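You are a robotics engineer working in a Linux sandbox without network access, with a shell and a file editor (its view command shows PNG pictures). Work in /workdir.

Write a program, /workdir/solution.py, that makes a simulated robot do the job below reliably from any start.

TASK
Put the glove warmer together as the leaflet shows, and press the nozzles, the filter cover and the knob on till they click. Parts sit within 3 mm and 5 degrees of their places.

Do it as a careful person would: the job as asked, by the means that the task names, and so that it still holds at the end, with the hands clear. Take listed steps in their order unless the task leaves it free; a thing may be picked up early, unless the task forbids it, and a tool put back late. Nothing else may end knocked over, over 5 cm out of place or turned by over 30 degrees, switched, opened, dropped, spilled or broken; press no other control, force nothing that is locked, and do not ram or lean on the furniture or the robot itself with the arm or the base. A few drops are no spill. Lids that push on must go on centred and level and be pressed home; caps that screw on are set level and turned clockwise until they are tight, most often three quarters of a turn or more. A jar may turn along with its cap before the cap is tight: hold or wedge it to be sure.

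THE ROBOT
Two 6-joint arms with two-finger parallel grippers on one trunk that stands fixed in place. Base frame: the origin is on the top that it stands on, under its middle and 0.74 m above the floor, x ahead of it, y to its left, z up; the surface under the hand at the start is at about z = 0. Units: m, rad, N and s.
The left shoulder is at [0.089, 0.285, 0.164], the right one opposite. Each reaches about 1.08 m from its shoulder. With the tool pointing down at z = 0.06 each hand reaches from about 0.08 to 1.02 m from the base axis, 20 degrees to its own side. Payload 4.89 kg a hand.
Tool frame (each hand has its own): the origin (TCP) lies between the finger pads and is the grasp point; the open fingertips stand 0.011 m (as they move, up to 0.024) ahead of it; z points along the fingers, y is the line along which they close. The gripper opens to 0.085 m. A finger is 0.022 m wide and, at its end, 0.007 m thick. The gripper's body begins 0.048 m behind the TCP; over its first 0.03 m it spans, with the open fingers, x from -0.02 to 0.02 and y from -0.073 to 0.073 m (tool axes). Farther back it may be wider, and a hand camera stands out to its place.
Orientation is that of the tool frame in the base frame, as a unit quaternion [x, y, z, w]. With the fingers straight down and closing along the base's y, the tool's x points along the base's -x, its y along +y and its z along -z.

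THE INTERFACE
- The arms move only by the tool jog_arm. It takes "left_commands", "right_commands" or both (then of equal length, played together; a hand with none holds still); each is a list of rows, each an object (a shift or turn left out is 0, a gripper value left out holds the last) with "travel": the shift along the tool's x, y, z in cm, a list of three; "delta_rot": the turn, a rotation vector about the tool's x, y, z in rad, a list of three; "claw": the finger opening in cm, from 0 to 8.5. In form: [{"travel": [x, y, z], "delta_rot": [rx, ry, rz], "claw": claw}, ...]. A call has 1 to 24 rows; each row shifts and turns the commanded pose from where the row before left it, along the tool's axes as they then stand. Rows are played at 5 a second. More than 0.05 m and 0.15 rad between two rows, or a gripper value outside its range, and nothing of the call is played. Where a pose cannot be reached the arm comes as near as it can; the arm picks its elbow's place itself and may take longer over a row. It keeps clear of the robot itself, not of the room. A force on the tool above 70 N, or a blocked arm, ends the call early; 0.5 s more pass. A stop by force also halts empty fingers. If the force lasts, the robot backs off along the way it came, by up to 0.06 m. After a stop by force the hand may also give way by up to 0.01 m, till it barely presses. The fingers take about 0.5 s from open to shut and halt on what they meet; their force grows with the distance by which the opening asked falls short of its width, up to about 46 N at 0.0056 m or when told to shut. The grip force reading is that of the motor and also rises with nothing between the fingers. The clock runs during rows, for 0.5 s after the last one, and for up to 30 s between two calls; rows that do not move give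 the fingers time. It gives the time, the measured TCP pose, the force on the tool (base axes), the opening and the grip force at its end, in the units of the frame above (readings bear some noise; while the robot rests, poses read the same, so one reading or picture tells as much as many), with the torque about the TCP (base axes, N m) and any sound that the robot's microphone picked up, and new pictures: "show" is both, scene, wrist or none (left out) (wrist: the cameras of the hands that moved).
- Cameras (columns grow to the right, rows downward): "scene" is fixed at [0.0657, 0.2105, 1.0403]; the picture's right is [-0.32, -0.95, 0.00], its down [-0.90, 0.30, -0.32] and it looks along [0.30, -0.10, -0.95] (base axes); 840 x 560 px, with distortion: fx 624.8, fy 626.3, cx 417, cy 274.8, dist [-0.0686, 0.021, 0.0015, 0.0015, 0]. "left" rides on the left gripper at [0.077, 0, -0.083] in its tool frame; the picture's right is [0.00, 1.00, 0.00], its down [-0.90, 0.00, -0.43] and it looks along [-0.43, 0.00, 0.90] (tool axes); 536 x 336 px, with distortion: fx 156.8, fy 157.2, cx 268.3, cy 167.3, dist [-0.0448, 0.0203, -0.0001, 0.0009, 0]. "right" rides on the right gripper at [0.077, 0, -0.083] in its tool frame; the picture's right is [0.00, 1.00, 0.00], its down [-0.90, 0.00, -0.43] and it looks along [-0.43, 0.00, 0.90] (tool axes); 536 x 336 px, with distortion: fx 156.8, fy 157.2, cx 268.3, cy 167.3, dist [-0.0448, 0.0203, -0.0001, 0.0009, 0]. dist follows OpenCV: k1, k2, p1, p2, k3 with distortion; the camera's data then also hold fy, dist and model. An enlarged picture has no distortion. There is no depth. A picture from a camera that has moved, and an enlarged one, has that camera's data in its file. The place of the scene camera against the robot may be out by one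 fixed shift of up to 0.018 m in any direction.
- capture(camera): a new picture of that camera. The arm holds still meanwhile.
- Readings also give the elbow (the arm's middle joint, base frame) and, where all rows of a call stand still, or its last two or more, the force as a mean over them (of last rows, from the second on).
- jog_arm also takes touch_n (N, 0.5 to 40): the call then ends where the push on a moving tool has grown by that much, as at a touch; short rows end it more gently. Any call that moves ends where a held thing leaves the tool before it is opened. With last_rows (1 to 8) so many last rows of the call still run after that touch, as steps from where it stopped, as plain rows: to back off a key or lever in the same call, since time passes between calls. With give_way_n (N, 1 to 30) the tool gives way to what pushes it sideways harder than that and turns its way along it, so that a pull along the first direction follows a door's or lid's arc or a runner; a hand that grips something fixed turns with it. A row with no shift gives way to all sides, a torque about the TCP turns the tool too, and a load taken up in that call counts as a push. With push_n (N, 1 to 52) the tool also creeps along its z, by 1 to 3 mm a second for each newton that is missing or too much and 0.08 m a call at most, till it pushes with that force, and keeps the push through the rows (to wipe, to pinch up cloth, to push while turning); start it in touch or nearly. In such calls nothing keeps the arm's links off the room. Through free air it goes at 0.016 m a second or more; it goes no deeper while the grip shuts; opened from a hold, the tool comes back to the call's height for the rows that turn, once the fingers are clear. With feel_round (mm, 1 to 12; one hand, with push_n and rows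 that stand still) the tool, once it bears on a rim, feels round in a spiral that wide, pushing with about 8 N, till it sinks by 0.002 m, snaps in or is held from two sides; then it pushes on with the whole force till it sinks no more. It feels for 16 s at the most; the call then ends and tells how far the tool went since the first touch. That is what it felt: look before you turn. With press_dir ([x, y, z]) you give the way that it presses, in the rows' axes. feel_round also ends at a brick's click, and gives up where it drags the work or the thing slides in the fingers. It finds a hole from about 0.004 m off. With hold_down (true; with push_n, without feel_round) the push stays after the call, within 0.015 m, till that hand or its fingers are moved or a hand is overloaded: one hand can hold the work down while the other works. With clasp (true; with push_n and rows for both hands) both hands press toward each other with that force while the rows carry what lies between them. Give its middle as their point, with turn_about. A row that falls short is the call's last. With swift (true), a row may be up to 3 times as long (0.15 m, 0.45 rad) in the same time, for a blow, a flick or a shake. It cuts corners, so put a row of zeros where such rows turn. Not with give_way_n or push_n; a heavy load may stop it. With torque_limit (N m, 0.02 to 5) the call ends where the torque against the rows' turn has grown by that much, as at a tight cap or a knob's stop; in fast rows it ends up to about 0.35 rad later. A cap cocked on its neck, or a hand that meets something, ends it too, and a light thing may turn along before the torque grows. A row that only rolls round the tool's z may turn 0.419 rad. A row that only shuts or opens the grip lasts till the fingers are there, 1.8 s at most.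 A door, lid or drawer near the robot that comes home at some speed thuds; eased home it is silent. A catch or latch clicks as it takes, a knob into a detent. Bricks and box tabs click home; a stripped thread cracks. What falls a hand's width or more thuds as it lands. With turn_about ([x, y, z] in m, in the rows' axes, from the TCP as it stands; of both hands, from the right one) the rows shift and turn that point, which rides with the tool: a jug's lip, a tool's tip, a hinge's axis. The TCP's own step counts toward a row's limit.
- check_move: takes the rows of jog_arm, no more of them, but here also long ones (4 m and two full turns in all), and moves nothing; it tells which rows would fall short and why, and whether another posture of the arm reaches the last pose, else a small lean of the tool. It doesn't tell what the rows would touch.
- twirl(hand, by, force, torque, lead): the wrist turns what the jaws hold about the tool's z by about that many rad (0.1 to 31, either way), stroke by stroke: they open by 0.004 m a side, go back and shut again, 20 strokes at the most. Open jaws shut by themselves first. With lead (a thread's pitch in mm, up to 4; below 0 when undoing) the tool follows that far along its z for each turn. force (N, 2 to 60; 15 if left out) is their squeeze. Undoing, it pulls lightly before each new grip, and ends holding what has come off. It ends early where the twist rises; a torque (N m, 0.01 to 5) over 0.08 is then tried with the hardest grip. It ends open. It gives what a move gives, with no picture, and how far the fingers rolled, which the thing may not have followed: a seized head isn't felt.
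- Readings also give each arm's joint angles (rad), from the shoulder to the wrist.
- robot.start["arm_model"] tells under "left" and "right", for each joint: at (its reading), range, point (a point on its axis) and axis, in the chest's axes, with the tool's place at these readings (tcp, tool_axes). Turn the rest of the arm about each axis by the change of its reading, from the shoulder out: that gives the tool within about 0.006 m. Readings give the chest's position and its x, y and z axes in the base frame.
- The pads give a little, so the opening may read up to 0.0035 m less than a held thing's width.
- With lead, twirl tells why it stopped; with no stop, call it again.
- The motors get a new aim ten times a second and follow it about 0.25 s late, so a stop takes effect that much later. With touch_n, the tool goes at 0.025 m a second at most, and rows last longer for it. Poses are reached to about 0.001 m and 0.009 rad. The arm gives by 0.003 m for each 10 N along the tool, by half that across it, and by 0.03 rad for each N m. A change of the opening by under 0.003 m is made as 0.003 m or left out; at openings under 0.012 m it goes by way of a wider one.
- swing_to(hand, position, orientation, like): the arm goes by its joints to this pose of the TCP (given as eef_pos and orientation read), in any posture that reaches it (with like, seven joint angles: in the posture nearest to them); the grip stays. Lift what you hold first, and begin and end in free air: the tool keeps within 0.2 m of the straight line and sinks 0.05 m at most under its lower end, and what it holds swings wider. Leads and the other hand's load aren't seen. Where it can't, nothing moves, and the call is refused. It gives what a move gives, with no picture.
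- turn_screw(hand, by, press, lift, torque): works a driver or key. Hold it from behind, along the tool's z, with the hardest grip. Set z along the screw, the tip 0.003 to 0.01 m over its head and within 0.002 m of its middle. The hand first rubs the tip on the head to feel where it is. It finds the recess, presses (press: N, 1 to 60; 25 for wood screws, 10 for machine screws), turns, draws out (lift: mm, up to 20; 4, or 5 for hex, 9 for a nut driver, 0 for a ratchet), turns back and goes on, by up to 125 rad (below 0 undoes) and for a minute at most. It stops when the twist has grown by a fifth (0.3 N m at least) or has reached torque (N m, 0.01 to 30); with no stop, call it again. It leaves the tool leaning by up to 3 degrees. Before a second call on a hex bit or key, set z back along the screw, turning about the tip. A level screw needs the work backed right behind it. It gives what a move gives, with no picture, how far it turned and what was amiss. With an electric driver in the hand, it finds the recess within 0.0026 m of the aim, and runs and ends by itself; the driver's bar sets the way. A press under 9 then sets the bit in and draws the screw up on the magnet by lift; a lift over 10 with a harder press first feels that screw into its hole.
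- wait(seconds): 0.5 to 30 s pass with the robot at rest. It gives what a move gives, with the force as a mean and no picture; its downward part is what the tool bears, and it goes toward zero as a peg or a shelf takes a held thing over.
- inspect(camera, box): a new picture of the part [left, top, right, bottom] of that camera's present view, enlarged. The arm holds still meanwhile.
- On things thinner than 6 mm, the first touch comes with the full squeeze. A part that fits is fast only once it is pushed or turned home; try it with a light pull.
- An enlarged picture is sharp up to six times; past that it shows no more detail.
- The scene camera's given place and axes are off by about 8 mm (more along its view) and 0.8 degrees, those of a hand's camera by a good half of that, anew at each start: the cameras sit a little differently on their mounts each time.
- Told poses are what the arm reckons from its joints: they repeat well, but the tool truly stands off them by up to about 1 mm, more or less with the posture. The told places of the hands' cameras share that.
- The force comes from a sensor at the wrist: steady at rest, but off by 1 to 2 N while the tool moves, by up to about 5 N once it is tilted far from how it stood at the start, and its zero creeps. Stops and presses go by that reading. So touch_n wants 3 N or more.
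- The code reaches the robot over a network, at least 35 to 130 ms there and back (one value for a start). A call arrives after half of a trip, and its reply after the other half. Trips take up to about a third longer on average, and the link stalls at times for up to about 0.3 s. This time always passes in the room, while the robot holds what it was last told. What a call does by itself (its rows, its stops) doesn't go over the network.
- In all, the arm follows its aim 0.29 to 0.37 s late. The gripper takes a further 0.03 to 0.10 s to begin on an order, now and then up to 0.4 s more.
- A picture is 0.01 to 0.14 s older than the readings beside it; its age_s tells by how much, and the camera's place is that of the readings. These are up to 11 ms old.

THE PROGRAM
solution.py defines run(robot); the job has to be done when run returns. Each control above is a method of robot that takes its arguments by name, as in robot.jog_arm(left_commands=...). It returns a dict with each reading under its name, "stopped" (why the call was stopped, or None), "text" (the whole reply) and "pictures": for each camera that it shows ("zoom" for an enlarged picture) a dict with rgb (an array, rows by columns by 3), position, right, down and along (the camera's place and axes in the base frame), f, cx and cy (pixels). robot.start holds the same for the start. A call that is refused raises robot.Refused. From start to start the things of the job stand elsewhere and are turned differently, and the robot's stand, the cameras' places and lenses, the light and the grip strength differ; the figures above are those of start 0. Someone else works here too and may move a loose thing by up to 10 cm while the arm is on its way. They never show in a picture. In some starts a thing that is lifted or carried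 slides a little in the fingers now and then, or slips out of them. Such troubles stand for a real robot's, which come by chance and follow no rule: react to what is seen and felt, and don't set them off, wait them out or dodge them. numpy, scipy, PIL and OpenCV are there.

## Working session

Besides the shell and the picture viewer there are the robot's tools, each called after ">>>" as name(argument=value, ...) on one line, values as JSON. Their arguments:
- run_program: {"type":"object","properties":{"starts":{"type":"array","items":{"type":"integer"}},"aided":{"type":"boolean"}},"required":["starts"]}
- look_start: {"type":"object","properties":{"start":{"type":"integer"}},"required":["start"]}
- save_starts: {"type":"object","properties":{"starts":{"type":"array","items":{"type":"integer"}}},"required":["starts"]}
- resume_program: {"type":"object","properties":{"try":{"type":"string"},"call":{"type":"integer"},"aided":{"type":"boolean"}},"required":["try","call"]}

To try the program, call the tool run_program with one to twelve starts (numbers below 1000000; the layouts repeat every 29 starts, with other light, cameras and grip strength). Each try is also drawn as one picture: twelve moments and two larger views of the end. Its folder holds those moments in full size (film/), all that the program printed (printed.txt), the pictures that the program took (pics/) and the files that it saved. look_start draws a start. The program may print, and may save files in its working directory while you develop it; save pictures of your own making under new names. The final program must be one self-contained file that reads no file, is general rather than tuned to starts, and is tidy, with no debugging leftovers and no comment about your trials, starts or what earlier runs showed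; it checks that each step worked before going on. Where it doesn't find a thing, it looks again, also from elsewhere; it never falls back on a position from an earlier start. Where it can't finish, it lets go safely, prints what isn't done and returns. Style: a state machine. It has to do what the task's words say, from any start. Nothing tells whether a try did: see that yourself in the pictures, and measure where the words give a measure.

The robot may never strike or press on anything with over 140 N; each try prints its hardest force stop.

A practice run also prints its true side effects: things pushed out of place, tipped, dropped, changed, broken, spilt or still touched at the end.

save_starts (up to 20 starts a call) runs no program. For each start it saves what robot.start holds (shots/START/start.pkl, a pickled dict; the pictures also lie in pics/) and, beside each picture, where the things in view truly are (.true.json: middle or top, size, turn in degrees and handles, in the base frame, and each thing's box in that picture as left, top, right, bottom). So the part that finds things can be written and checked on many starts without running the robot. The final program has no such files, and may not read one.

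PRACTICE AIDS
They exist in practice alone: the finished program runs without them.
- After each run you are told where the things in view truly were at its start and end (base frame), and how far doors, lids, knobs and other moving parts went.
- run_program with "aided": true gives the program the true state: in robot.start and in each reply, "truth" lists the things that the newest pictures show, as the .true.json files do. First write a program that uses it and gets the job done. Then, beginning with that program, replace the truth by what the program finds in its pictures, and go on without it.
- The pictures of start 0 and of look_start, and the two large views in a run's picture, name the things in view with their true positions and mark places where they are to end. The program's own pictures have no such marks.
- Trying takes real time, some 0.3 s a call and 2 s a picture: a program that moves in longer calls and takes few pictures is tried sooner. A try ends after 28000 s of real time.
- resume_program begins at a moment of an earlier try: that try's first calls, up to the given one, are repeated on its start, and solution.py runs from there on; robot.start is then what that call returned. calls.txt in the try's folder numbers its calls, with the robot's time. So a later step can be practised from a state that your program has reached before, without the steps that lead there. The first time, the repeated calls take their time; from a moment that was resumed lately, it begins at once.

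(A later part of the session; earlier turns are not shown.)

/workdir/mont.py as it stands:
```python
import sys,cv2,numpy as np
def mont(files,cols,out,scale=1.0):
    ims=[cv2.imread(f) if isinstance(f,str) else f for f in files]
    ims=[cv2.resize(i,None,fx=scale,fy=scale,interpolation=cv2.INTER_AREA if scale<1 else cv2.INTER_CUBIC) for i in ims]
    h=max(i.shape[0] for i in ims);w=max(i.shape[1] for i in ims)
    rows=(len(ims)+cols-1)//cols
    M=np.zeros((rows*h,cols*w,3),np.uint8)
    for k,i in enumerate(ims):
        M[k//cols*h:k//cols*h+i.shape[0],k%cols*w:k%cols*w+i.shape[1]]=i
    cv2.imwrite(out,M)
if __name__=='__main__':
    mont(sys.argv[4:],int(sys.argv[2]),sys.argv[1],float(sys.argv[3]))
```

```bash
cd /workdir; cat > kin.py <<'E'
import numpy as np
from scipy.spatial.transform import Rotation as Rot
A=np.array
UP=A([0,0,1.])
LIM=A([[-2.967,2.967],[-1.658,1.955],[0.035,2.862],[-1.152,4.765],[-2.967,2.967],[-3.054,3.054]])
SIDE={'left':1.,'right':-1.}
def rot(ax,a): return Rot.from_rotvec(np.asarray(ax,float)*a).as_matrix()
def tool(yaw,tilt=0.):
    """camera side heading yaw; fingers lean toward the camera side by tilt"""
    h=A([np.cos(yaw),np.sin(yaw),0]); z=np.sin(tilt)*h-np.cos(tilt)*UP; x=np.cos(tilt)*h+np.sin(tilt)*UP
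    return np.c_[x,np.cross(z,x),z]
def fk(hand,q):
    s=SIDE[hand]; M=A([1,s,1.])
    u=A([np.cos(q[0]),-np.sin(q[0]),0]); n=np.cross(UP,u); b=A([.06,.42,.164])
    d=lambda a: np.sin(a)*u+np.cos(a)*UP
    e=b+.425*d(q[1]); w1=e+.392*d(q[1]+q[2]); al=q[1]+q[2]-q[3]+np.pi/2
    a=d(al); w2=w1-.134*n; c=w2+.1*a
    z=np.sin(q[4])*d(al+np.pi/2)-np.cos(q[4])*n
    x=-np.cos(q[5])*a+np.sin(q[5])*np.cross(z,a)
    P=dict(b=b,n=n,e=e,w1=w1,w2=w2,c=c,a=a,z=z,x=x,tcp=c+.242*z)
    P={k:v*M for k,v in P.items()}
    return P['tcp'],np.c_[P['x'],np.cross(P['z'],P['x']),P['z']],P
def ik(hand,p,R):
    s=SIDE[hand]; M=A([1,s,1.]); z=R[:,2]*M; x=R[:,0]*M
    c=p*M-.242*z-A([.06,.42,.164]); r=np.hypot(c[0],c[1])
    if r<.135: return None
    phi=np.arctan2(c[1],c[0])+np.arcsin(.134/r)
    u=A([np.cos(phi),np.sin(phi),0]); n=np.cross(UP,u)
    q5=np.arccos(np.clip(-z@n,-1,1)); al=np.arctan2(-z@UP,-(z@u))
    al=np.arctan2(z@u,z@UP)%(2*np.pi)-np.pi/2
    a=np.sin(al)*u+np.cos(al)*UP
    w=c-.1*a; wu,wz=w@u,w[2]
    k=(wu*wu+wz*wz-.425**2-.392**2)/(2*.425*.392)
    if abs(k)>1: return None
    q3=np.arccos(k); q2=np.arctan2(wu,wz)-np.arctan2(.392*np.sin(q3),.425+.392*k)
    return A([-phi,q2,q3,q2+q3+np.pi/2-al,q5,np.arctan2(x@np.cross(z,a),-x@a)])
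def caps(hand,q):
    p,R,P=fk(hand,q); b,n,e,w1,w2,c,a,z=[P[k] for k in 'b n e w1 w2 c a z'.split()]
    f=(w1-e)/.392; ua=(e-b)/.425
    return dict(col=(b-.1*UP,b+.02*UP,.06),sh=(b-.038*n,b-.158*n,.06),up=(b-.138*n,b-.138*n+.4*ua,.05),el=(e-.027*n,e-.147*n,.055),
      fore=(e-.007*n+.01*f,e-.007*n+.39*f,.038),w1=(w1+.013*n,w1-.127*n,.04),w2=(w2-.01*a,w2+.11*a,.04),w3=(c-.02*z,c+.06*z,.04),
      body=(c+.08*z,c+.16*z,.04),cam=(p+R@[.077,-.02,-.095],p+R@[.077,.02,-.095],.015),knuck=(p+R@[0,-.055,-.04],p+R@[0,.055,-.04],.02),tips=(p+R@[0,-.045,0],p+R@[0,.045,0],.012))
def segd(a,b):
    t=np.linspace(0,1,41)[:,None]; P=a[0]+t*(a[1]-a[0]); d=b[1]-b[0]
    s=np.clip((P-b[0])@d/(d@d),0,1)[:,None]
    return np.linalg.norm(P-b[0]-s*d,axis=1).min()-a[2]-b[2]
if __name__=='__main__':
    import pickle
    for s in (0,3,17):
        d=pickle.load(open(f'shots/{s}/start.pkl','rb'))
        for h in SIDE:
            q=np.delete(d['arm_model'][h]['at'],2); p,R,_=fk(h,q)
            print(p-d[h+'_eef_pos'],Rot.from_matrix(R.T@Rot.from_quat(d[h+'_orientation']).as_matrix()).as_rotvec().round(4),(ik(h,p,R)-q).round(4))
    q=A([.3,.2,1.5,1.2,1.1,.7])
    import pickle
    for h in SIDE:
        m=d['arm_model'][h]; T=np.eye(4)
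        for j,dq in enumerate(np.insert(q,2,0)-m['at']):
            Rj=rot(m['axis'][j],dq); Tj=np.eye(4);Tj[:3,:3]=Rj;Tj[:3,3]=m['point'][j]-Rj@m['point'][j];T=T@Tj
        p,R,_=fk(h,q); print(T[:3,:3]@m['tcp']+T[:3,3]+[0,0,.164]-p,(T[:3,:3]@A(m['tool_axes']).T-R).round(3).ravel(),ik(h,p,R)-q)
E
python3 kin.py
```

```text
[-1.05130952e-04 -1.49193098e-05  1.39683143e-04] [-0.0002 -0.0001 -0.0002] [ 0. -0.  0.  0.  0.  0.]
[ 9.90239195e-06 -1.37618151e-04 -3.60555206e-05] [-0.0009 -0.001   0.0009] [ 0. -0.  0.  0.  0.  0.]
[8.84891882e-05 8.40582507e-05 1.52041802e-04] [ 0.0007  0.0001 -0.0007] [0. 0. 0. 0. 0. 0.]
[ 5.17654361e-05 -1.65381981e-04 -5.96685017e-05] [-0.001  -0.0001 -0.0007] [-0. -0. -0. -0.  0.  0.]
[ 9.32506240e-05 -9.46370350e-05  1.10409893e-05] [ 0.0008 -0.0002  0.0003] [ 0.     -0.5104  0.7041 -2.9479  3.1405 -3.1416]
[-5.24696563e-07  2.76934364e-04  7.43245136e-05] [ 0.0004 -0.0005 -0.0002] [-0. -0.  0.  0.  0. -0.]
[ 8.26074983e-05 -1.11234687e-04  2.01975325e-07] [-0. -0.  0.  0. -0. -0. -0. -0. -0.] [-1.66533454e-16 -5.55111512e-17 -2.22044605e-16 -2.22044605e-16
  0.00000000e+00 -1.11022302e-16]
[-2.47981401e-05  4.72257484e-05 -5.68213597e-05] [ 0.  0. -0.  0. -0.  0.  0. -0.  0.] [-1.66533454e-16 -5.55111512e-17 -2.22044605e-16 -2.22044605e-16
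  0.00000000e+00 -1.11022302e-16]
```

```bash
cd /workdir; python3 - <<'E'
import pickle,numpy as np
for s in range(29):
    d=pickle.load(open(f'shots/{s}/start.pkl','rb'))
    print(s,d['left_joint angles'],d['right_joint angles'],d['left_orientation'],d['arm_model']['left']['point'][0],d['arm_model']['right']['point'][0])
E
cat > solution.py <<'E'
import numpy as np, pickle, re, sys
sys.path.insert(0,'/workdir')
from kin import *
def pose(r,h): return np.array(r[h+'_eef_pos']),Rot.from_quat(r[h+'_orientation']).as_matrix()
def rows(p,R,way,split=True):
    out=[]
    for q,S in way:
        rv=Rot.from_matrix(R.T@S).as_rotvec()
        n=max(1,int(np.ceil(max(np.linalg.norm(q-p)/0.045,np.linalg.norm(rv)/0.14)))) if split else 1
        d=(q-p)/n
        for i in range(n):
            out.append(dict(travel=list(100*R.T@d),delta_rot=list(rv/n)))
            R=R@Rot.from_rotvec(rv/n).as_matrix()
        p=q
    return out
def run(robot):
    r=robot.start
    rng=np.random.default_rng(0)
    out=[]
    for i in range(260):
        h='left' if i<190 else 'right'
        yaw=np.pi+rng.uniform(-1.7,1.7); tilt=rng.choice([0,0,rng.uniform(0,.8),rng.uniform(0,.8)])
        z=rng.choice([.02,.09,rng.uniform(0,.35)])
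        if h=='left':
            an=rng.uniform(-1.2,.9); u=A([np.cos(an),np.sin(an),0]); b=A([.06,.42,z]); p0=b+.36*u; 
        else:
            an=rng.uniform(-1.0,.3); u=A([np.cos(an),np.sin(an),0]); b=A([0,0,z]); p0=b+.32*u
        S=tool(yaw,tilt)
        way=[(p0*[1,1,0]+[0,0,.3],S)]+[(p0-.012*k*u,S) for k in range(23)]
        p,R=pose(r,h)
        a=robot.check_move(**{h+'_commands':rows(p,R,way,False)})
        out.append((h,way,a['text']))
    pickle.dump(out,open('chk.pkl','wb'))
E
```

```text
0 [-0.213, -0.084, 0.0, 1.653, 1.569, 1.571, -0.213] [0.33, 0.175, 0.0, 1.477, 1.653, 1.567, 0.335] [0.0, 1.0, 0.0, 0.0] [0.06, 0.42, 0.0] [0.06, -0.42, 0.0]
1 [-0.143, 0.284, 0.0, 1.407, 1.693, 1.571, -0.145] [0.166, 0.005, 0.0, 1.716, 1.721, 1.571, 0.166] [0.0, 1.0, 0.0, 0.0] [0.06, 0.42, 0.0] [0.06, -0.42, 0.0]
2 [-0.075, -0.23, 0.0, 1.773, 1.543, 1.571, -0.075] [0.264, 0.112, 0.0, 1.635, 1.747, 1.569, 0.264] [0.0, 1.0, 0.0, 0.0] [0.06, 0.42, 0.0] [0.06, -0.42, 0.0]
3 [-0.115, 0.065, 0.0, 1.679, 1.745, 1.571, -0.117] [0.386, -0.01, 0.0, 1.525, 1.517, 1.571, 0.386] [0.0, 1.0, 0.0, 0.0] [0.06, 0.42, 0.0] [0.06, -0.42, 0.0]
4 [-0.192, -0.056, 0.0, 1.822, 1.765, 1.571, -0.192] [0.248, 0.087, 0.0, 1.604, 1.691, 1.571, 0.248] [0.001, 1.0, 0.0, 0.0] [0.06, 0.42, 0.0] [0.06, -0.42, 0.0]
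5 [-0.056, -0.213, 0.0, 1.716, 1.504, 1.571, -0.056] [0.323, 0.283, 0.0, 1.456, 1.738, 1.571, 0.323] [0.0, 1.0, 0.0, 0.001] [0.06, 0.42, 0.0] [0.06, -0.42, 0.0]
6 [-0.136, 0.103, 0.0, 1.438, 1.541, 1.571, -0.134] [0.319, 0.159, 0.0, 1.396, 1.555, 1.571, 0.319] [0.0, 1.0, 0.0, 0.0] [0.06, 0.42, 0.0] [0.06, -0.42, 0.0]
7 [0.0, 0.176, 0.0, 1.56, 1.737, 1.571, 0.0] [0.26, 0.113, 0.0, 1.669, 1.784, 1.571, 0.26] [0.0, 1.0, 0.0, 0.0] [0.06, 0.42, 0.0] [0.06, -0.42, 0.0]
8 [-0.059, 0.122, 0.0, 1.45, 1.571, 1.571, -0.059] [0.361, 0.204, 0.0, 1.342, 1.546, 1.571, 0.361] [0.0, 1.0, 0.0, 0.0] [0.06, 0.42, 0.0] [0.06, -0.42, 0.0]
9 [-0.08, 0.145, 0.0, 1.393, 1.538, 1.571, -0.079] [0.435, 0.047, 0.0, 1.525, 1.576, 1.566, 0.438] [0.0, 1.0, 0.0, 0.0] [0.06, 0.42, 0.0] [0.06, -0.42, 0.0]
10 [0.047, 0.145, 0.0, 1.503, 1.648, 1.571, 0.047] [0.122, 0.211, 0.0, 1.442, 1.655, 1.573, 0.12] [0.0, 1.0, 0.0, 0.0] [0.06, 0.42, 0.0] [0.06, -0.42, 0.0]
11 [0.066, -0.099, 0.0, 1.74, 1.639, 1.569, 0.066] [0.187, 0.145, 0.0, 1.428, 1.573, 1.571, 0.188] [0.0, 1.0, -0.001, -0.001] [0.06, 0.42, 0.0] [0.06, -0.42, 0.0]
12 [-0.199, 0.202, 0.0, 1.421, 1.621, 1.574, -0.199] [0.29, 0.143, 0.0, 1.621, 1.766, 1.571, 0.291] [0.0, 1.0, 0.001, -0.001] [0.06, 0.42, 0.0] [0.06, -0.42, 0.0]
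13 [0.106, 0.091, 0.0, 1.679, 1.768, 1.571, 0.106] [0.007, 0.255, 0.0, 1.473, 1.728, 1.571, 0.007] [0.0, 1.0, 0.0, -0.001] [0.06, 0.42, 0.0] [0.06, -0.42, 0.0]
14 [-0.305, 0.199, 0.0, 1.569, 1.77, 1.571, -0.307] [0.222, 0.054, 0.0, 1.574, 1.632, 1.569, 0.223] [0.001, 1.0, 0.0, 0.0] [0.06, 0.42, 0.0] [0.06, -0.42, 0.0]
15 [-0.11, -0.117, 0.0, 1.679, 1.564, 1.571, -0.108] [0.241, 0.077, 0.0, 1.529, 1.602, 1.569, 0.243] [-0.001, 1.0, 0.0, 0.001] [0.06, 0.42, 0.0] [0.06, -0.42, 0.0]
16 [-0.173, -0.051, 0.0, 1.754, 1.703, 1.571, -0.175] [0.29, 0.126, 0.0, 1.435, 1.56, 1.573, 0.288] [0.001, 1.0, 0.0, 0.0] [0.06, 0.42, 0.0] [0.06, -0.42, 0.0]
17 [-0.942, 0.618, 0.0, 0.848, 4.606, -1.571, 2.199] [0.291, 0.129, 0.0, 1.436, 1.566, 1.571, 0.293] [0.0, 1.0, -0.001, 0.0] [0.06, 0.42, 0.0] [0.06, -0.42, 0.0]
18 [-0.29, 0.072, 0.0, 1.712, 1.782, 1.571, -0.291] [0.194, 0.024, 0.0, 1.55, 1.574, 1.571, 0.194] [0.001, 1.0, 0.0, 0.0] [0.06, 0.42, 0.0] [0.06, -0.42, 0.0]
19 [-0.265, 0.168, 0.0, 1.552, 1.719, 1.571, -0.265] [0.251, 0.086, 0.0, 1.464, 1.548, 1.571, 0.253] [0.0, 1.0, 0.0, 0.0] [0.06, 0.42, 0.0] [0.06, -0.42, 0.0]
20 [-0.195, -0.086, 0.0, 1.709, 1.621, 1.573, -0.197] [0.34, 0.197, 0.0, 1.559, 1.756, 1.569, 0.34] [0.001, 1.0, 0.001, -0.002] [0.06, 0.42, 0.0] [0.06, -0.42, 0.0]
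21 [-0.082, 0.155, 0.0, 1.614, 1.77, 1.569, -0.082] [0.147, 0.194, 0.0, 1.393, 1.587, 1.571, 0.147] [0.0, 1.0, -0.001, 0.001] [0.06, 0.42, 0.0] [0.06, -0.42, 0.0]
22 [-0.017, 0.127, 0.0, 1.524, 1.651, 1.571, -0.017] [0.335, 0.18, 0.0, 1.484, 1.665, 1.569, 0.337] [0.0, 1.0, 0.0, 0.0] [0.06, 0.42, 0.0] [0.06, -0.42, 0.0]
23 [-0.089, 0.155, 0.0, 1.496, 1.651, 1.571, -0.087] [0.279, 0.115, 0.0, 1.484, 1.597, 1.571, 0.279] [-0.001, 1.0, 0.0, -0.001] [0.06, 0.42, 0.0] [0.06, -0.42, 0.0]
24 [-0.106, -0.255, 0.0, 1.744, 1.491, 1.573, -0.108] [0.497, 0.12, 0.0, 1.407, 1.529, 1.571, 0.499] [0.001, 1.0, 0.001, 0.001] [0.06, 0.42, 0.0] [0.06, -0.42, 0.0]
25 [-0.199, -0.108, 0.0, 1.881, 1.775, 1.571, -0.199] [0.274, 0.11, 0.0, 1.511, 1.621, 1.571, 0.274] [0.0, 1.0, 0.0, 0.0] [0.06, 0.42, 0.0] [0.06, -0.42, 0.0]
26 [-0.3, 0.115, 0.0, 1.574, 1.688, 1.573, -0.3] [0.255, 0.325, 0.0, 1.391, 1.716, 1.571, 0.255] [0.0, 1.0, 0.001, 0.0] [0.06, 0.42, 0.0] [0.06, -0.42, 0.0]
27 [-0.3, 0.143, 0.0, 1.468, 1.613, 1.569, -0.3] [0.291, 0.133, 0.0, 1.543, 1.677, 1.569, 0.295] [0.0, 1.0, 0.0, 0.001] [0.06, 0.42, 0.0] [0.06, -0.42, 0.0]
28 [-0.122, -0.127, 0.0, 1.824, 1.695, 1.571, -0.122] [0.267, 0.101, 0.0, 1.445, 1.546, 1.571, 0.267] [0.001, 1.0, 0.0, 0.0] [0.06, 0.42, 0.0] [0.06, -0.42, 0.0]
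```

>>> run_program(starts=[4], aided=true)

```text
start 4: the program ran to its end; ended at 26 s after 260 calls; force stops 0; side effects: none; picture: runs/006_start4/film.png
truly, at the start (base frame, m): warmer base middle [0.261, 0.149, 0.04], turned -79.0 degrees; short tube middle [0.215, 0.386, 0.056], turned -94.0 degrees; long tube middle [0.413, 0.371, 0.083], turned -94.0 degrees; long tube middle [0.347, 0.376, 0.083], turned -94.0 degrees; short tube middle [0.281, 0.381, 0.056], turned -94.0 degrees; air filter middle [0.232, 0.515, 0.014], turned -91.0 degrees; drip tray middle [0.419, -0.068, 0.01], turned -92.0 degrees; nozzle middle [0.111, -0.095, 0.024], turned -122.0 degrees; nozzle middle [0.191, -0.056, 0.03], turned -62.0 degrees; nozzle middle [0.312, -0.141, 0.03], turned -90.0 degrees; nozzle middle [0.291, -0.072, 0.024], turned -77.0 degrees; filter cover middle [0.37, 0.519, 0.01], turned -68.0 degrees; timer knob middle [0.484, -0.132, 0.01], turned -111.0 degrees; leaflet middle [0.569, 0.142, 0.133], turned -89.0 degrees; tube holder middle [0.314, 0.379, 0.011], turned -94.0 degrees; leaflet middle [0.851, 0.15, 0.133], turned 90.0 degrees
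truly, at the end (base frame, m): warmer base middle [0.261, 0.149, 0.04], turned -79.0 degrees; short tube middle [0.215, 0.386, 0.056], turned -94.0 degrees; long tube middle [0.413, 0.371, 0.083], turned -94.0 degrees; long tube middle [0.347, 0.376, 0.083], turned -94.0 degrees; short tube middle [0.281, 0.381, 0.056], turned -94.0 degrees; air filter middle [0.232, 0.515, 0.014], turned -91.0 degrees; drip tray middle [0.419, -0.068, 0.01], turned -92.0 degrees; nozzle middle [0.111, -0.095, 0.024], turned -122.0 degrees; nozzle middle [0.191, -0.056, 0.03], turned -62.0 degrees; nozzle middle [0.312, -0.141, 0.03], turned -90.0 degrees; nozzle middle [0.291, -0.072, 0.024], turned -77.0 degrees; filter cover middle [0.37, 0.519, 0.01], turned -68.0 degrees; timer knob middle [0.484, -0.132, 0.01], turned -111.0 degrees; leaflet middle [0.569, 0.142, 0.133], turned -89.0 degrees; tube holder middle [0.314, 0.379, 0.011], turned -94.0 degrees; leaflet middle [0.851, 0.15, 0.133], turned 90.0 degrees
```

```bash
cd /workdir; cat > an1.py <<'E'
import pickle,re,collections
from kin import *
D=pickle.load(open('chk.pkl','rb'))
res=collections.defaultdict(list)
pole=[]
for h,way,t in D:
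    m=re.search(r'fall short: row ([\d, ]+) \(row (\d+): ([^;]*); short by ([\d.]+)',t)
    if not m: res[t[:60]].append(0); continue
    k=int(m[2])-1; why=m[3]
    if k<2: res['early '+why].append(0); continue
    p=(way[k][0]+way[k-1][0])/2; q=ik(h,p,way[k][1])
    if q is None: res['noik'].append(0);continue
    C=caps(h,q)
    if h=='right': pole.append((p.round(3),why,{a:round(float(segd(C[a],(A([0,0,0.]),A([0,0,.4]),0))),3) for a in ['w1','w2','w3','body','cam','knuck','tips']}));continue
    ds=sorted((segd(C[a],C[b]),a,b) for a in ['w1','w2','w3','body','cam','knuck','tips'] for b in ['col','sh','up','el','fore'] if not(a in('w1','w2') and b=='fore'))
    res[why,ds[0][1],ds[0][2]].append(round(float(ds[0][0]),3))
for k,v in res.items(): print(k,len(v),sorted(v))
for p in sorted(pole,key=lambda p:p[0][2])[::2]: print(p[0],p[1][-10:],min((v,k) for k,v in p[2].items()))
E
python3 an1.py
```

```text
Traceback (most recent call last):
  File "/workdir/an1.py", line 3, in <module>
    D=pickle.load(open('chk.pkl','rb'))
                  ~~~~^^^^^^^^^^^^^^^^
FileNotFoundError: [Errno 2] No such file or directory: 'chk.pkl'
```

```bash
cd /workdir; ls . runs/006_start4; sed -i "s#'chk.pkl'#'runs/006_start4/chk.pkl'#" an1.py; python3 an1.py
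```

```text
.:
__pycache__
an1.py
kin.py
mont.py
pics
runs
shots
solution.py
start0
tr.py
w

runs/006_start4:
calls.txt
chk.pkl
film
film.png
pics
printed.txt
solution.py
("the arm would meet the robot's body", 'w1', 'col') 39 [0.03, 0.034, 0.035, 0.036, 0.036, 0.037, 0.037, 0.037, 0.038, 0.039, 0.042, 0.044, 0.044, 0.044, 0.044, 0.044, 0.044, 0.044, 0.044, 0.044, 0.044, 0.044, 0.044, 0.044, 0.044, 0.044, 0.044, 0.044, 0.044, 0.044, 0.044, 0.044, 0.044, 0.044, 0.044, 0.044, 0.044, 0.044, 0.068]
("the arm would meet the robot's body", 'tips', 'up') 2 [0.018, 0.023]
("the arm would meet the robot's body", 'cam', 'sh') 70 [-0.009, -0.001, -0.0, -0.0, 0.002, 0.003, 0.005, 0.006, 0.006, 0.01, 0.01, 0.011, 0.011, 0.011, 0.011, 0.012, 0.012, 0.012, 0.013, 0.013, 0.013, 0.013, 0.013, 0.013, 0.014, 0.014, 0.014, 0.015, 0.015, 0.016, 0.016, 0.016, 0.017, 0.017, 0.017, 0.017, 0.018, 0.018, 0.018, 0.019, 0.019, 0.02, 0.02, 0.02, 0.021, 0.021, 0.024, 0.024, 0.025, 0.025, 0.025, 0.025, 0.025, 0.025, 0.025, 0.025, 0.025, 0.026, 0.026, 0.026, 0.026, 0.027, 0.027, 0.027, 0.027, 0.032, 0.034, 0.035, 0.036, 0.037]
every row is in reach 25 [0, 0, 0, 0, 0, 0, 0, 0, 0, 0, 0, 0, 0, 0, 0, 0, 0, 0, 0, 0, 0, 0, 0, 0, 0]
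("the arm would meet the robot's body", 'tips', 'sh') 17 [0.015, 0.016, 0.019, 0.02, 0.021, 0.021, 0.023, 0.026, 0.027, 0.027, 0.027, 0.028, 0.031, 0.031, 0.037, 0.052, 0.063]
("the arm would meet the robot's body", 'knuck', 'sh') 34 [0.012, 0.015, 0.017, 0.018, 0.018, 0.019, 0.021, 0.021, 0.022, 0.022, 0.022, 0.023, 0.023, 0.024, 0.026, 0.026, 0.028, 0.028, 0.028, 0.03, 0.031, 0.032, 0.032, 0.033, 0.033, 0.033, 0.033, 0.033, 0.034, 0.036, 0.036, 0.037, 0.04, 0.045]
("the arm would meet the robot's body", 'w2', 'up') 6 [0.035, 0.036, 0.037, 0.039, 0.04, 0.041]
noik 4 [0, 0, 0, 0]
("the arm would meet the robot's body", 'body', 'sh') 2 [0.046, 0.046]
("the arm would meet the robot's body", 'tips', 'col') 2 [0.014, 0.027]
("the arm can't take that pose from this posture", 'tips', 'up') 1 [0.049]
("the arm can't take that pose from this posture", 'tips', 'sh') 3 [0.05, 0.052, 0.065]
("the arm would meet the robot's body", 'w3', 'fore') 2 [0.085, 0.085]
('joint 6 at its end (1 is at the shoulder)', 'w3', 'fore') 1 [0.085]
("the arm would meet the robot's body", 'knuck', 'col') 3 [0.02, 0.024, 0.044]
early the arm would meet the robot's body 8 [0, 0, 0, 0, 0, 0, 0, 0]
[0.122 0.007 0.013] bot's body (0.047, 'knuck')
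[ 0.09  -0.099  0.02 ] bot's body (0.054, 'knuck')
[0.085 0.012 0.02 ] bot's body (0.029, 'cam')
[ 0.067 -0.032  0.02 ] bot's body (-0.004, 'cam')
[ 0.071 -0.048  0.02 ] bot's body (0.032, 'cam')
[ 0.097 -0.012  0.02 ] bot's body (0.004, 'cam')
[ 0.064 -0.074  0.02 ] bot's body (0.031, 'w2')
[ 0.065 -0.056  0.02 ] bot's body (0.041, 'knuck')
[0.107 0.027 0.02 ] bot's body (0.037, 'knuck')
[ 0.067 -0.071  0.028] bot's body (0.044, 'knuck')
[0.109 0.014 0.051] bot's body (0.036, 'w2')
[0.098 0.008 0.064] bot's body (0.006, 'cam')
[ 0.063 -0.039  0.09 ] bot's body (0.028, 'tips')
[ 0.084 -0.02   0.09 ] bot's body (0.02, 'knuck')
[ 0.05  -0.055  0.09 ] bot's body (0.021, 'knuck')
[ 0.052 -0.053  0.09 ] bot's body (0.015, 'knuck')
[0.073 0.014 0.09 ] bot's body (0.024, 'w2')
[ 0.045 -0.042  0.09 ] bot's body (0.017, 'cam')
[0.074 0.005 0.12 ] bot's body (0.011, 'knuck')
[ 0.06  -0.017  0.165] bot's body (-0.002, 'knuck')
[ 0.04  -0.047  0.21 ] bot's body (0.019, 'cam')
```

```bash
cd /workdir; cat > an2.py <<'E'
import pickle,re,collections
from kin import *
D=pickle.load(open('runs/006_start4/chk.pkl','rb'))
for h,way,t in D:
    m=re.search(r'fall short: row ([\d, ]+) \(row (\d+): ([^;]*); short by ([\d.]+)',t)
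    if not m or h=='right': continue
    k=int(m[2])-1; why=m[3]
    if k<2: continue
    p=(way[k][0]+way[k-1][0])/2; q=ik(h,p,way[k][1])
    if q is None: continue
    C=caps(h,q)
    ds=sorted((round(float(segd(C[a],C[b])),3),a,b) for a in ['w1','w2','w3','body','cam','knuck','tips'] for b in ['col','sh','up','el','fore'] if not(a in('w1','w2') and b=='fore'))
    if ds[0][0]>0.035: print(p.round(3),q.round(2),ds[:2],why[-12:],round(float(segd(C['fore'],C['col'])),3))
E
python3 an2.py | awk 'NR%2==0'
```

```text
[0.315 0.461 0.02 ] [-0.71 -0.29  2.77  2.48  1.57 -1.39] [(0.044, 'w1', 'col'), (0.044, 'w2', 'up')] robot's body 0.045
[0.242 0.459 0.09 ] [-0.78 -0.76  2.69  1.85  1.71 -1.1 ] [(0.036, 'knuck', 'sh'), (0.041, 'cam', 'sh')] robot's body 0.071
[0.306 0.411 0.02 ] [-0.62 -0.34  2.77  2.35  1.51  0.7 ] [(0.042, 'w1', 'col'), (0.043, 'w2', 'up')] robot's body 0.044
[0.307 0.344 0.02 ] [-0.25 -0.29  2.77  2.48  1.57  1.26] [(0.044, 'w1', 'col'), (0.044, 'w2', 'up')] robot's body 0.045
[0.275 0.203 0.02 ] [ 0.1  -0.2   2.77  2.62  1.32  1.73] [(0.041, 'w2', 'up'), (0.043, 'w1', 'col')] robot's body 0.045
[0.21  0.6   0.171] [-1.22 -0.98  2.69  2.11  1.8  -2.65] [(0.068, 'w1', 'col'), (0.074, 'w2', 'up')] robot's body 0.07
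[0.318 0.422 0.02 ] [-0.55 -0.29  2.77  2.48  1.57  0.18] [(0.044, 'w1', 'col'), (0.044, 'w2', 'up')] robot's body 0.045
[0.182 0.139 0.02 ] [ 0.34 -0.22  2.78  2.51  1.19  1.43] [(0.037, 'w2', 'up'), (0.038, 'w1', 'col')] robot's body 0.04
[0.229 0.225 0.02 ] [ 0.31 -0.29  2.77  2.48  1.57  0.38] [(0.044, 'w1', 'col'), (0.044, 'w2', 'up')] robot's body 0.045
[0.229 0.523 0.093] [-1.28 -0.91  2.71  1.8   1.57 -2.66] [(0.045, 'knuck', 'sh'), (0.046, 'body', 'sh')] robot's body 0.059
[0.312 0.474 0.02 ] [-0.76 -0.29  2.77  2.48  1.57 -1.68] [(0.044, 'w1', 'col'), (0.044, 'w2', 'up')] robot's body 0.045
[0.17  0.336 0.33 ] [-0.68 -1.14  2.08  0.95  1.57 -0.92] [(0.085, 'w3', 'fore'), (0.089, 'tips', 'up')] robot's body 0.256
[0.212 0.565 0.09 ] [-1.45 -0.82  2.71  1.89  1.57 -1.1 ] [(0.036, 'cam', 'sh'), (0.038, 'knuck', 'sh')] robot's body 0.062
[0.155 0.206 0.02 ] [ 0.59 -0.35  2.78  2.38  1.61 -0.69] [(0.037, 'w1', 'col'), (0.039, 'w2', 'up')] robot's body 0.039
[0.258 0.426 0.09 ] [-0.77 -0.91  2.72  1.81  1.57 -2.45] [(0.036, 'knuck', 'sh'), (0.046, 'body', 'sh')] robot's body 0.057
[0.202 0.47  0.02 ] [-0.28 -0.09  2.75  2.23  2.2  -0.9 ] [(0.044, 'knuck', 'col'), (0.046, 'cam', 'fore')] robot's body 0.053
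[0.251 0.247 0.02 ] [ 0.19 -0.29  2.77  2.48  1.57  1.72] [(0.044, 'w1', 'col'), (0.044, 'w2', 'up')] robot's body 0.045
[0.243 0.238 0.02 ] [ 0.23 -0.29  2.77  2.48  1.57  0.98] [(0.044, 'w1', 'col'), (0.044, 'w2', 'up')] robot's body 0.045
[0.264 0.262 0.02 ] [ 0.11 -0.29  2.77  2.48  1.57 -1.47] [(0.044, 'w1', 'col'), (0.044, 'w2', 'up')] robot's body 0.045
[0.246 0.582 0.031] [-1.29 -0.4   2.77  2.37  1.57  0.38] [(0.039, 'w1', 'col'), (0.041, 'w2', 'up')] robot's body 0.041
[0.314 0.464 0.02 ] [-0.72 -0.29  2.77  2.48  1.57  0.16] [(0.044, 'w1', 'col'), (0.044, 'w2', 'up')] robot's body 0.045
[0.149 0.23  0.079] [ 0.44 -0.8   2.73  1.93  1.57  1.83] [(0.037, 'knuck', 'sh'), (0.048, 'knuck', 'up')] robot's body 0.052
[0.317 0.44  0.02 ] [-0.62 -0.29  2.77  2.48  1.57 -0.29] [(0.044, 'w1', 'col'), (0.044, 'w2', 'up')] robot's body 0.045
[0.241 0.499 0.238] [-1.16 -0.93  2.34  1.41  1.57 -2.3 ] [(0.063, 'tips', 'sh'), (0.075, 'knuck', 'sh')] robot's body 0.187
[0.214 0.5   0.02 ] [-0.48 -0.14  2.78  2.38  2.15 -1.12] [(0.04, 'w2', 'up'), (0.042, 'w1', 'col')] robot's body 0.044
[0.237 0.232 0.02 ] [ 0.27 -0.29  2.77  2.48  1.57 -1.26] [(0.044, 'w1', 'col'), (0.044, 'w2', 'up')] robot's body 0.045
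[0.286 0.296 0.02 ] [-0.05 -0.29  2.77  2.48  1.57  0.96] [(0.044, 'w1', 'col'), (0.044, 'w2', 'up')] robot's body 0.045
[0.2   0.366 0.28 ] [-0.74 -1.12  2.23  1.11  1.57  0.52] [(0.052, 'tips', 'sh'), (0.069, 'tips', 'up')] robot's body 0.219
[0.269 0.571 0.02 ] [-1.17 -0.29  2.77  2.48  1.57 -1.9 ] [(0.044, 'w1', 'col'), (0.044, 'w2', 'up')] robot's body 0.045
[0.2   0.367 0.27 ] [-0.74 -1.14  2.26  1.12  1.57 -1.12] [(0.037, 'tips', 'sh'), (0.047, 'tips', 'up')] robot's body 0.212
```

```bash
cd /workdir; cat > dev.py <<'E'
import numpy as np, pickle, re, sys, cv2
from kin import *
def rows(p,R,way,split=True,step=0.045):
    out=[]
    for q,S in way:
        rv=Rot.from_matrix(R.T@S).as_rotvec()
        n=max(1,int(np.ceil(max(np.linalg.norm(q-p)/step,np.linalg.norm(rv)/0.14)))) if split else 1
        d=(q-p)/n
        for i in range(n):
            out.append(dict(travel=list(100*R.T@d),delta_rot=list(rv/n)))
            R=R@Rot.from_rotvec(rv/n).as_matrix()
        p=q
    return out
class Rig:
    def __init__(s,robot): s.robot=robot; s.r=robot.start; s.shots=[]
    def pose(s,h): return np.array(s.r[h+'_eef_pos']),Rot.from_quat(s.r[h+'_orientation']).as_matrix()
    def mv(s,h,way,step=0.045,**kw):
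        rs=rows(*s.pose(h),[(A(p,float),R) for p,R in way],step=step)
        for i in range(0,len(rs),24):
            s.r=s.robot.jog_arm(**{h+'_commands':rs[i:i+24]},**kw)
            if s.r['stopped']: print('STOP',s.r['stopped']); break
    def grip(s,h,w,n=3): s.r=s.robot.jog_arm(**{h+'_commands':[dict(claw=w*100)]*n})
    def look(s,h,c=None,rad=.05,tag=''):
        if c is None: a=s.robot.inspect(camera=h,box=[0,0,536,336])
        else:
            p,R=s.pose(h); cam=s.robot.start['pictures'][h]
            C=p+R@[.077,0,-.083]; Rc=R@A([[0,1,0],[-.903,0,-.429],[-.429,0,.903]]).T
            v=Rc.T@(A(c)-C); u=v[:2]/v[2]*157+[268,167]; k=np.linalg.norm(v)/v[2]; hh=min(167,max(28,rad/v[2]*157*k)); ww=hh*1.6
            u=np.clip(u,[ww,hh],[536-ww,336-hh])
            a=s.robot.inspect(camera=h,box=[int(u[0]-ww),int(u[1]-hh),int(u[0]+ww),int(u[1]+hh)])
        s.shots.append(dict(tag=tag,hand=h,pose=s.pose(h),pic=a['pictures']['zoom'],truth=a.get('truth'),gap=s.r[h+'_finger_gap']))
    def save(s): pickle.dump(s.shots,open('shots.pkl','wb'))
E
cat > solution.py <<'E'
import sys
sys.path.insert(0,'/workdir')
from dev import *
def run(robot):
    g=Rig(robot); T=robot.start['truth']
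    b=[t for t in T if t['name']=='warmer base'][0]; c=A(b['centre']); c[2]=.07
    pi=np.pi
    sc=robot.start['pictures']['scene']
    def side(p,hw=90):
        v=A([sc['right'],sc['down'],sc['along']])@(A(p)-sc['position']); u=v[:2]/v[2]*sc['f']+[sc['cx'],sc['cy']]
        u=np.clip(u,[hw*1.5,hw],[840-hw*1.5,560-hw])
        a=robot.inspect(camera='scene',box=[int(u[0]-hw*1.5),int(u[1]-hw),int(u[0]+hw*1.5),int(u[1]+hw)])
        g.shots.append(dict(tag='side',hand='left',pose=g.pose('left'),pic=a['pictures']['zoom'],gap=g.r['left_finger_gap']))
    P=A([.40,.60,.2])
    g.mv('left',[([.45,.6,.33],tool(pi)),(P,tool(np.radians(140)))])
    side(P+[0,0,.06],170)
    g.mv('left',[(P,tool(np.radians(230)))])
    side(P+[0,0,.06],170)
    g.grip('left',.04); side(P+[0,0,.06],170)
    g.grip('left',0); side(P+[0,0,.06],170)
    g.grip('left',.085)
    g.mv('left',[([.45,.6,.38],tool(pi)),([.72,.42,.42],tool(pi))])
    g.mv('right',[([.45,-.1,.33],tool(pi))])
    for d,yaw,tilt in [([.0,0,.2],180,25),([0.02,0,.12],180,25),([0.0,-.05,.12],240,15),([0.0,0.02,.12],290,15),([0.0,0.02,.12],130,15),([0.03,0.05,.06],180,0),([0.03,-0.05,.06],180,0)]:
        goal=c+d
        g.mv('right',[(goal,tool(np.radians(yaw),np.radians(tilt)))])
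        print(g.pose('right')[0]-goal, Rot.from_matrix(g.pose('right')[1].T@tool(np.radians(yaw),np.radians(tilt))).as_rotvec(), 'truth' in g.r)
        g.look('right',c,.11,'base')
        for y in (-.1,0,.1): g.look('right',c+[0,y,0],.06,'base')
    for i in range(8):
        g.r=robot.jog_arm(right_commands=[dict(travel=[0.02,0,0])]); print(g.r['right_eef_pos'])
    for i in range(4):
        g.r=robot.jog_arm(right_commands=[dict(travel=[0.,0,0])]); print(g.r['right_eef_pos'])
    for i in range(4):
        g.r=robot.jog_arm(right_commands=[dict(travel=[0.,0.05,0])]); print(g.r['right_eef_pos'])
    g.look('right',tag='full')
    g.save()
E
```

```text
(no output)
```

>>> run_program(starts=[7], aided=true)

```text
start 7: the program ran to its end; ended at 55 s after 63 calls; force stops 0; side effects: none; picture: runs/007_start7/film.png
truly, at the start (base frame, m): warmer base middle [0.325, 0.162, 0.04], turned -91.0 degrees; short tube middle [0.21, 0.37, 0.056], turned -84.0 degrees; long tube middle [0.407, 0.39, 0.083], turned -84.0 degrees; long tube middle [0.342, 0.383, 0.083], turned -84.0 degrees; short tube middle [0.276, 0.376, 0.056], turned -84.0 degrees; air filter middle [0.244, 0.501, 0.014], turned -70.0 degrees; drip tray middle [0.409, -0.088, 0.01], turned -90.0 degrees; nozzle middle [0.22, -0.169, 0.024], turned -127.0 degrees; nozzle middle [0.233, -0.091, 0.03], turned -108.0 degrees; nozzle middle [0.326, -0.193, 0.03], turned -90.0 degrees; nozzle middle [0.305, -0.045, 0.024], turned -74.0 degrees; filter cover middle [0.352, 0.475, 0.01], turned -88.0 degrees; timer knob middle [0.392, -0.237, 0.01], turned -58.0 degrees; leaflet middle [0.59, 0.168, 0.133], turned -97.0 degrees; leaflet middle [0.851, 0.15, 0.133],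 turned 90.0 degrees; tube holder middle [0.309, 0.38, 0.011], turned -84.0 degrees
truly, at the end (base frame, m): warmer base middle [0.325, 0.162, 0.04], turned -91.0 degrees; short tube middle [0.25, 0.406, 0.027], turned -2.0 degrees; long tube middle [0.407, 0.39, 0.083], turned -84.0 degrees; long tube middle [0.342, 0.383, 0.083], turned -84.0 degrees; short tube middle [0.276, 0.376, 0.056], turned -84.0 degrees; air filter middle [0.244, 0.501, 0.014], turned -70.0 degrees; drip tray middle [0.409, -0.088, 0.01], turned -90.0 degrees; nozzle middle [0.22, -0.169, 0.024], turned -127.0 degrees; nozzle middle [0.233, -0.091, 0.03], turned -108.0 degrees; nozzle middle [0.326, -0.193, 0.03], turned -90.0 degrees; nozzle middle [0.305, -0.045, 0.024], turned -74.0 degrees; filter cover middle [0.352, 0.475, 0.01], turned -88.0 degrees; timer knob middle [0.392, -0.237, 0.01], turned -58.0 degrees; leaflet middle [0.59, 0.168, 0.133], turned -97.0 degrees; tube holder middle [0.309, 0.38, 0.011], turned -84.0 degrees
[-0.0015 -0.0013  0.0002] [-0.00281943  0.00073053  0.00347363] True
[0.0006 0.0013 0.0004] [-0.00086571 -0.00317477  0.00390499] True
[-0.0003 -0.0004 -0.0004] [ 0.0039184  -0.00044059 -0.00563652] True
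[ 0.00e+00 -2.73e-02 -1.00e-04] [ 0.08394281  0.00177601 -0.32379461] True
[-0.0004  0.0002 -0.0005] [-0.00177435  0.00615303 -0.00167623] True
[5.e-04 1.e-04 3.e-04] [ 0.00399998 -0.00599997 -0.00399998] True
[-0.0005 -0.0001 -0.0002] [ 1.99999667e-03 -1.22396669e-19  3.99999333e-03] True
[0.3545, 0.112, 0.1298]
[0.3545, 0.112, 0.1298]
[0.3545, 0.112, 0.1298]
[0.3545, 0.112, 0.1298]
[0.3537, 0.1118, 0.1297]
[0.3537, 0.1118, 0.1297]
[0.3537, 0.1118, 0.1297]
[0.3537, 0.1118, 0.1297]
[0.3537, 0.1118, 0.1297]
[0.3537, 0.1118, 0.1297]
[0.3537, 0.1118, 0.1297]
[0.3537, 0.1118, 0.1297]
[0.3533, 0.1127, 0.1301]
[0.3533, 0.1127, 0.13]
[0.3529, 0.1135, 0.1296]
[0.3529, 0.1135, 0.1296]
```

View /workdir/runs/007_start7/film.png

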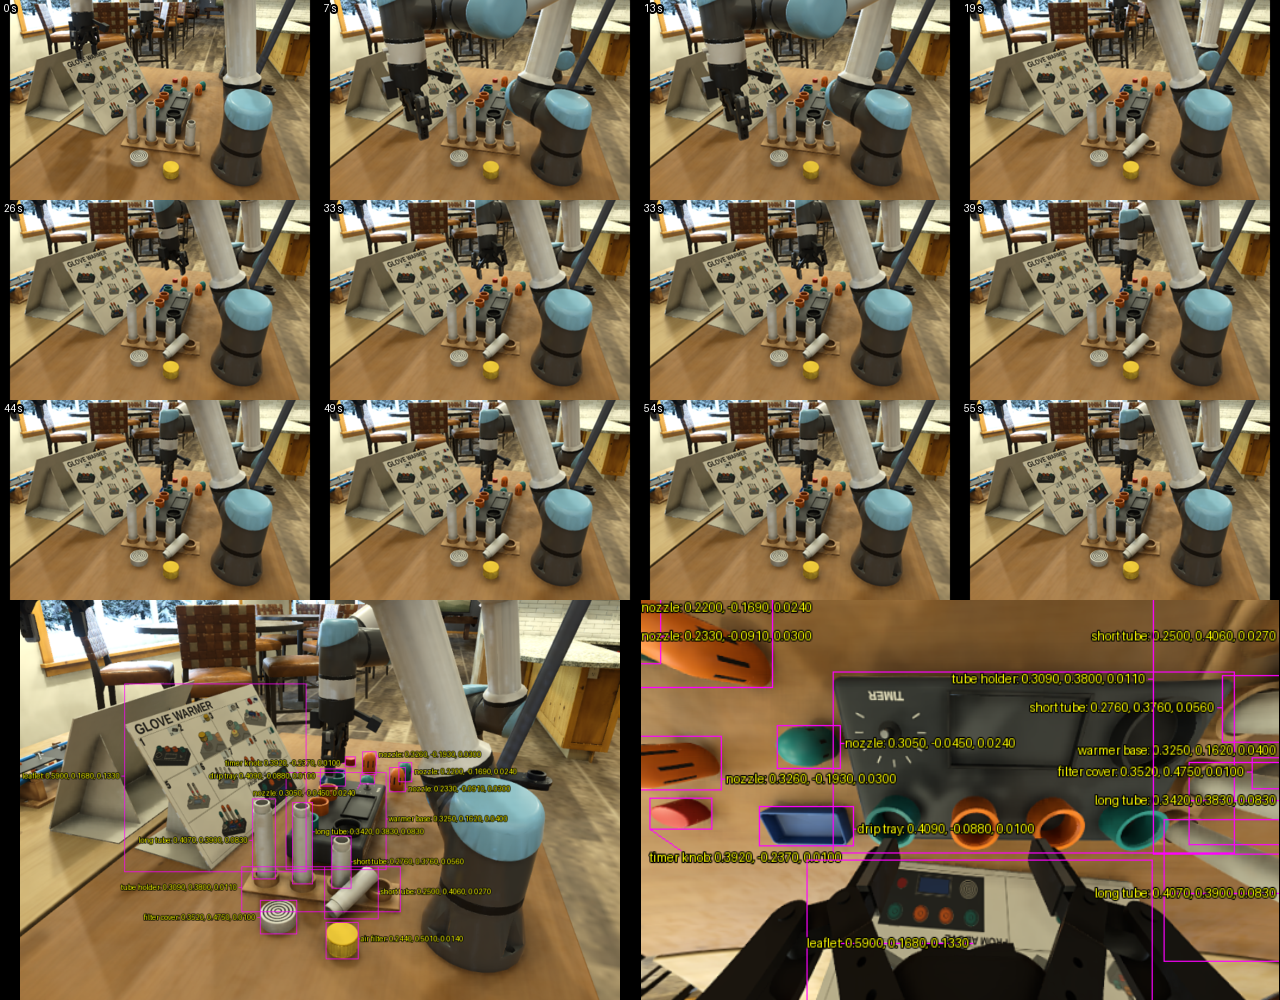

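```bash
cd /workdir; ls runs/007_start7/pics | head -20; python3 mont.py w/a.png 2 1 $(ls runs/007_start7/pics/*zoom.png | head -4); python3 mont.py w/b.png 3 1 $(ls runs/007_start7/pics/*zoom.png | sed -n '5,12p;25,27p;33p')
```

```text
000_left.json
000_left.png
000_right.json
000_right.png
000_scene.json
000_scene.png
002_zoom.json
002_zoom.png
005_zoom.json
005_zoom.png
007_zoom.json
007_zoom.png
009_zoom.json
009_zoom.png
016_zoom.json
016_zoom.png
017_zoom.json
017_zoom.png
018_zoom.json
018_zoom.png
```

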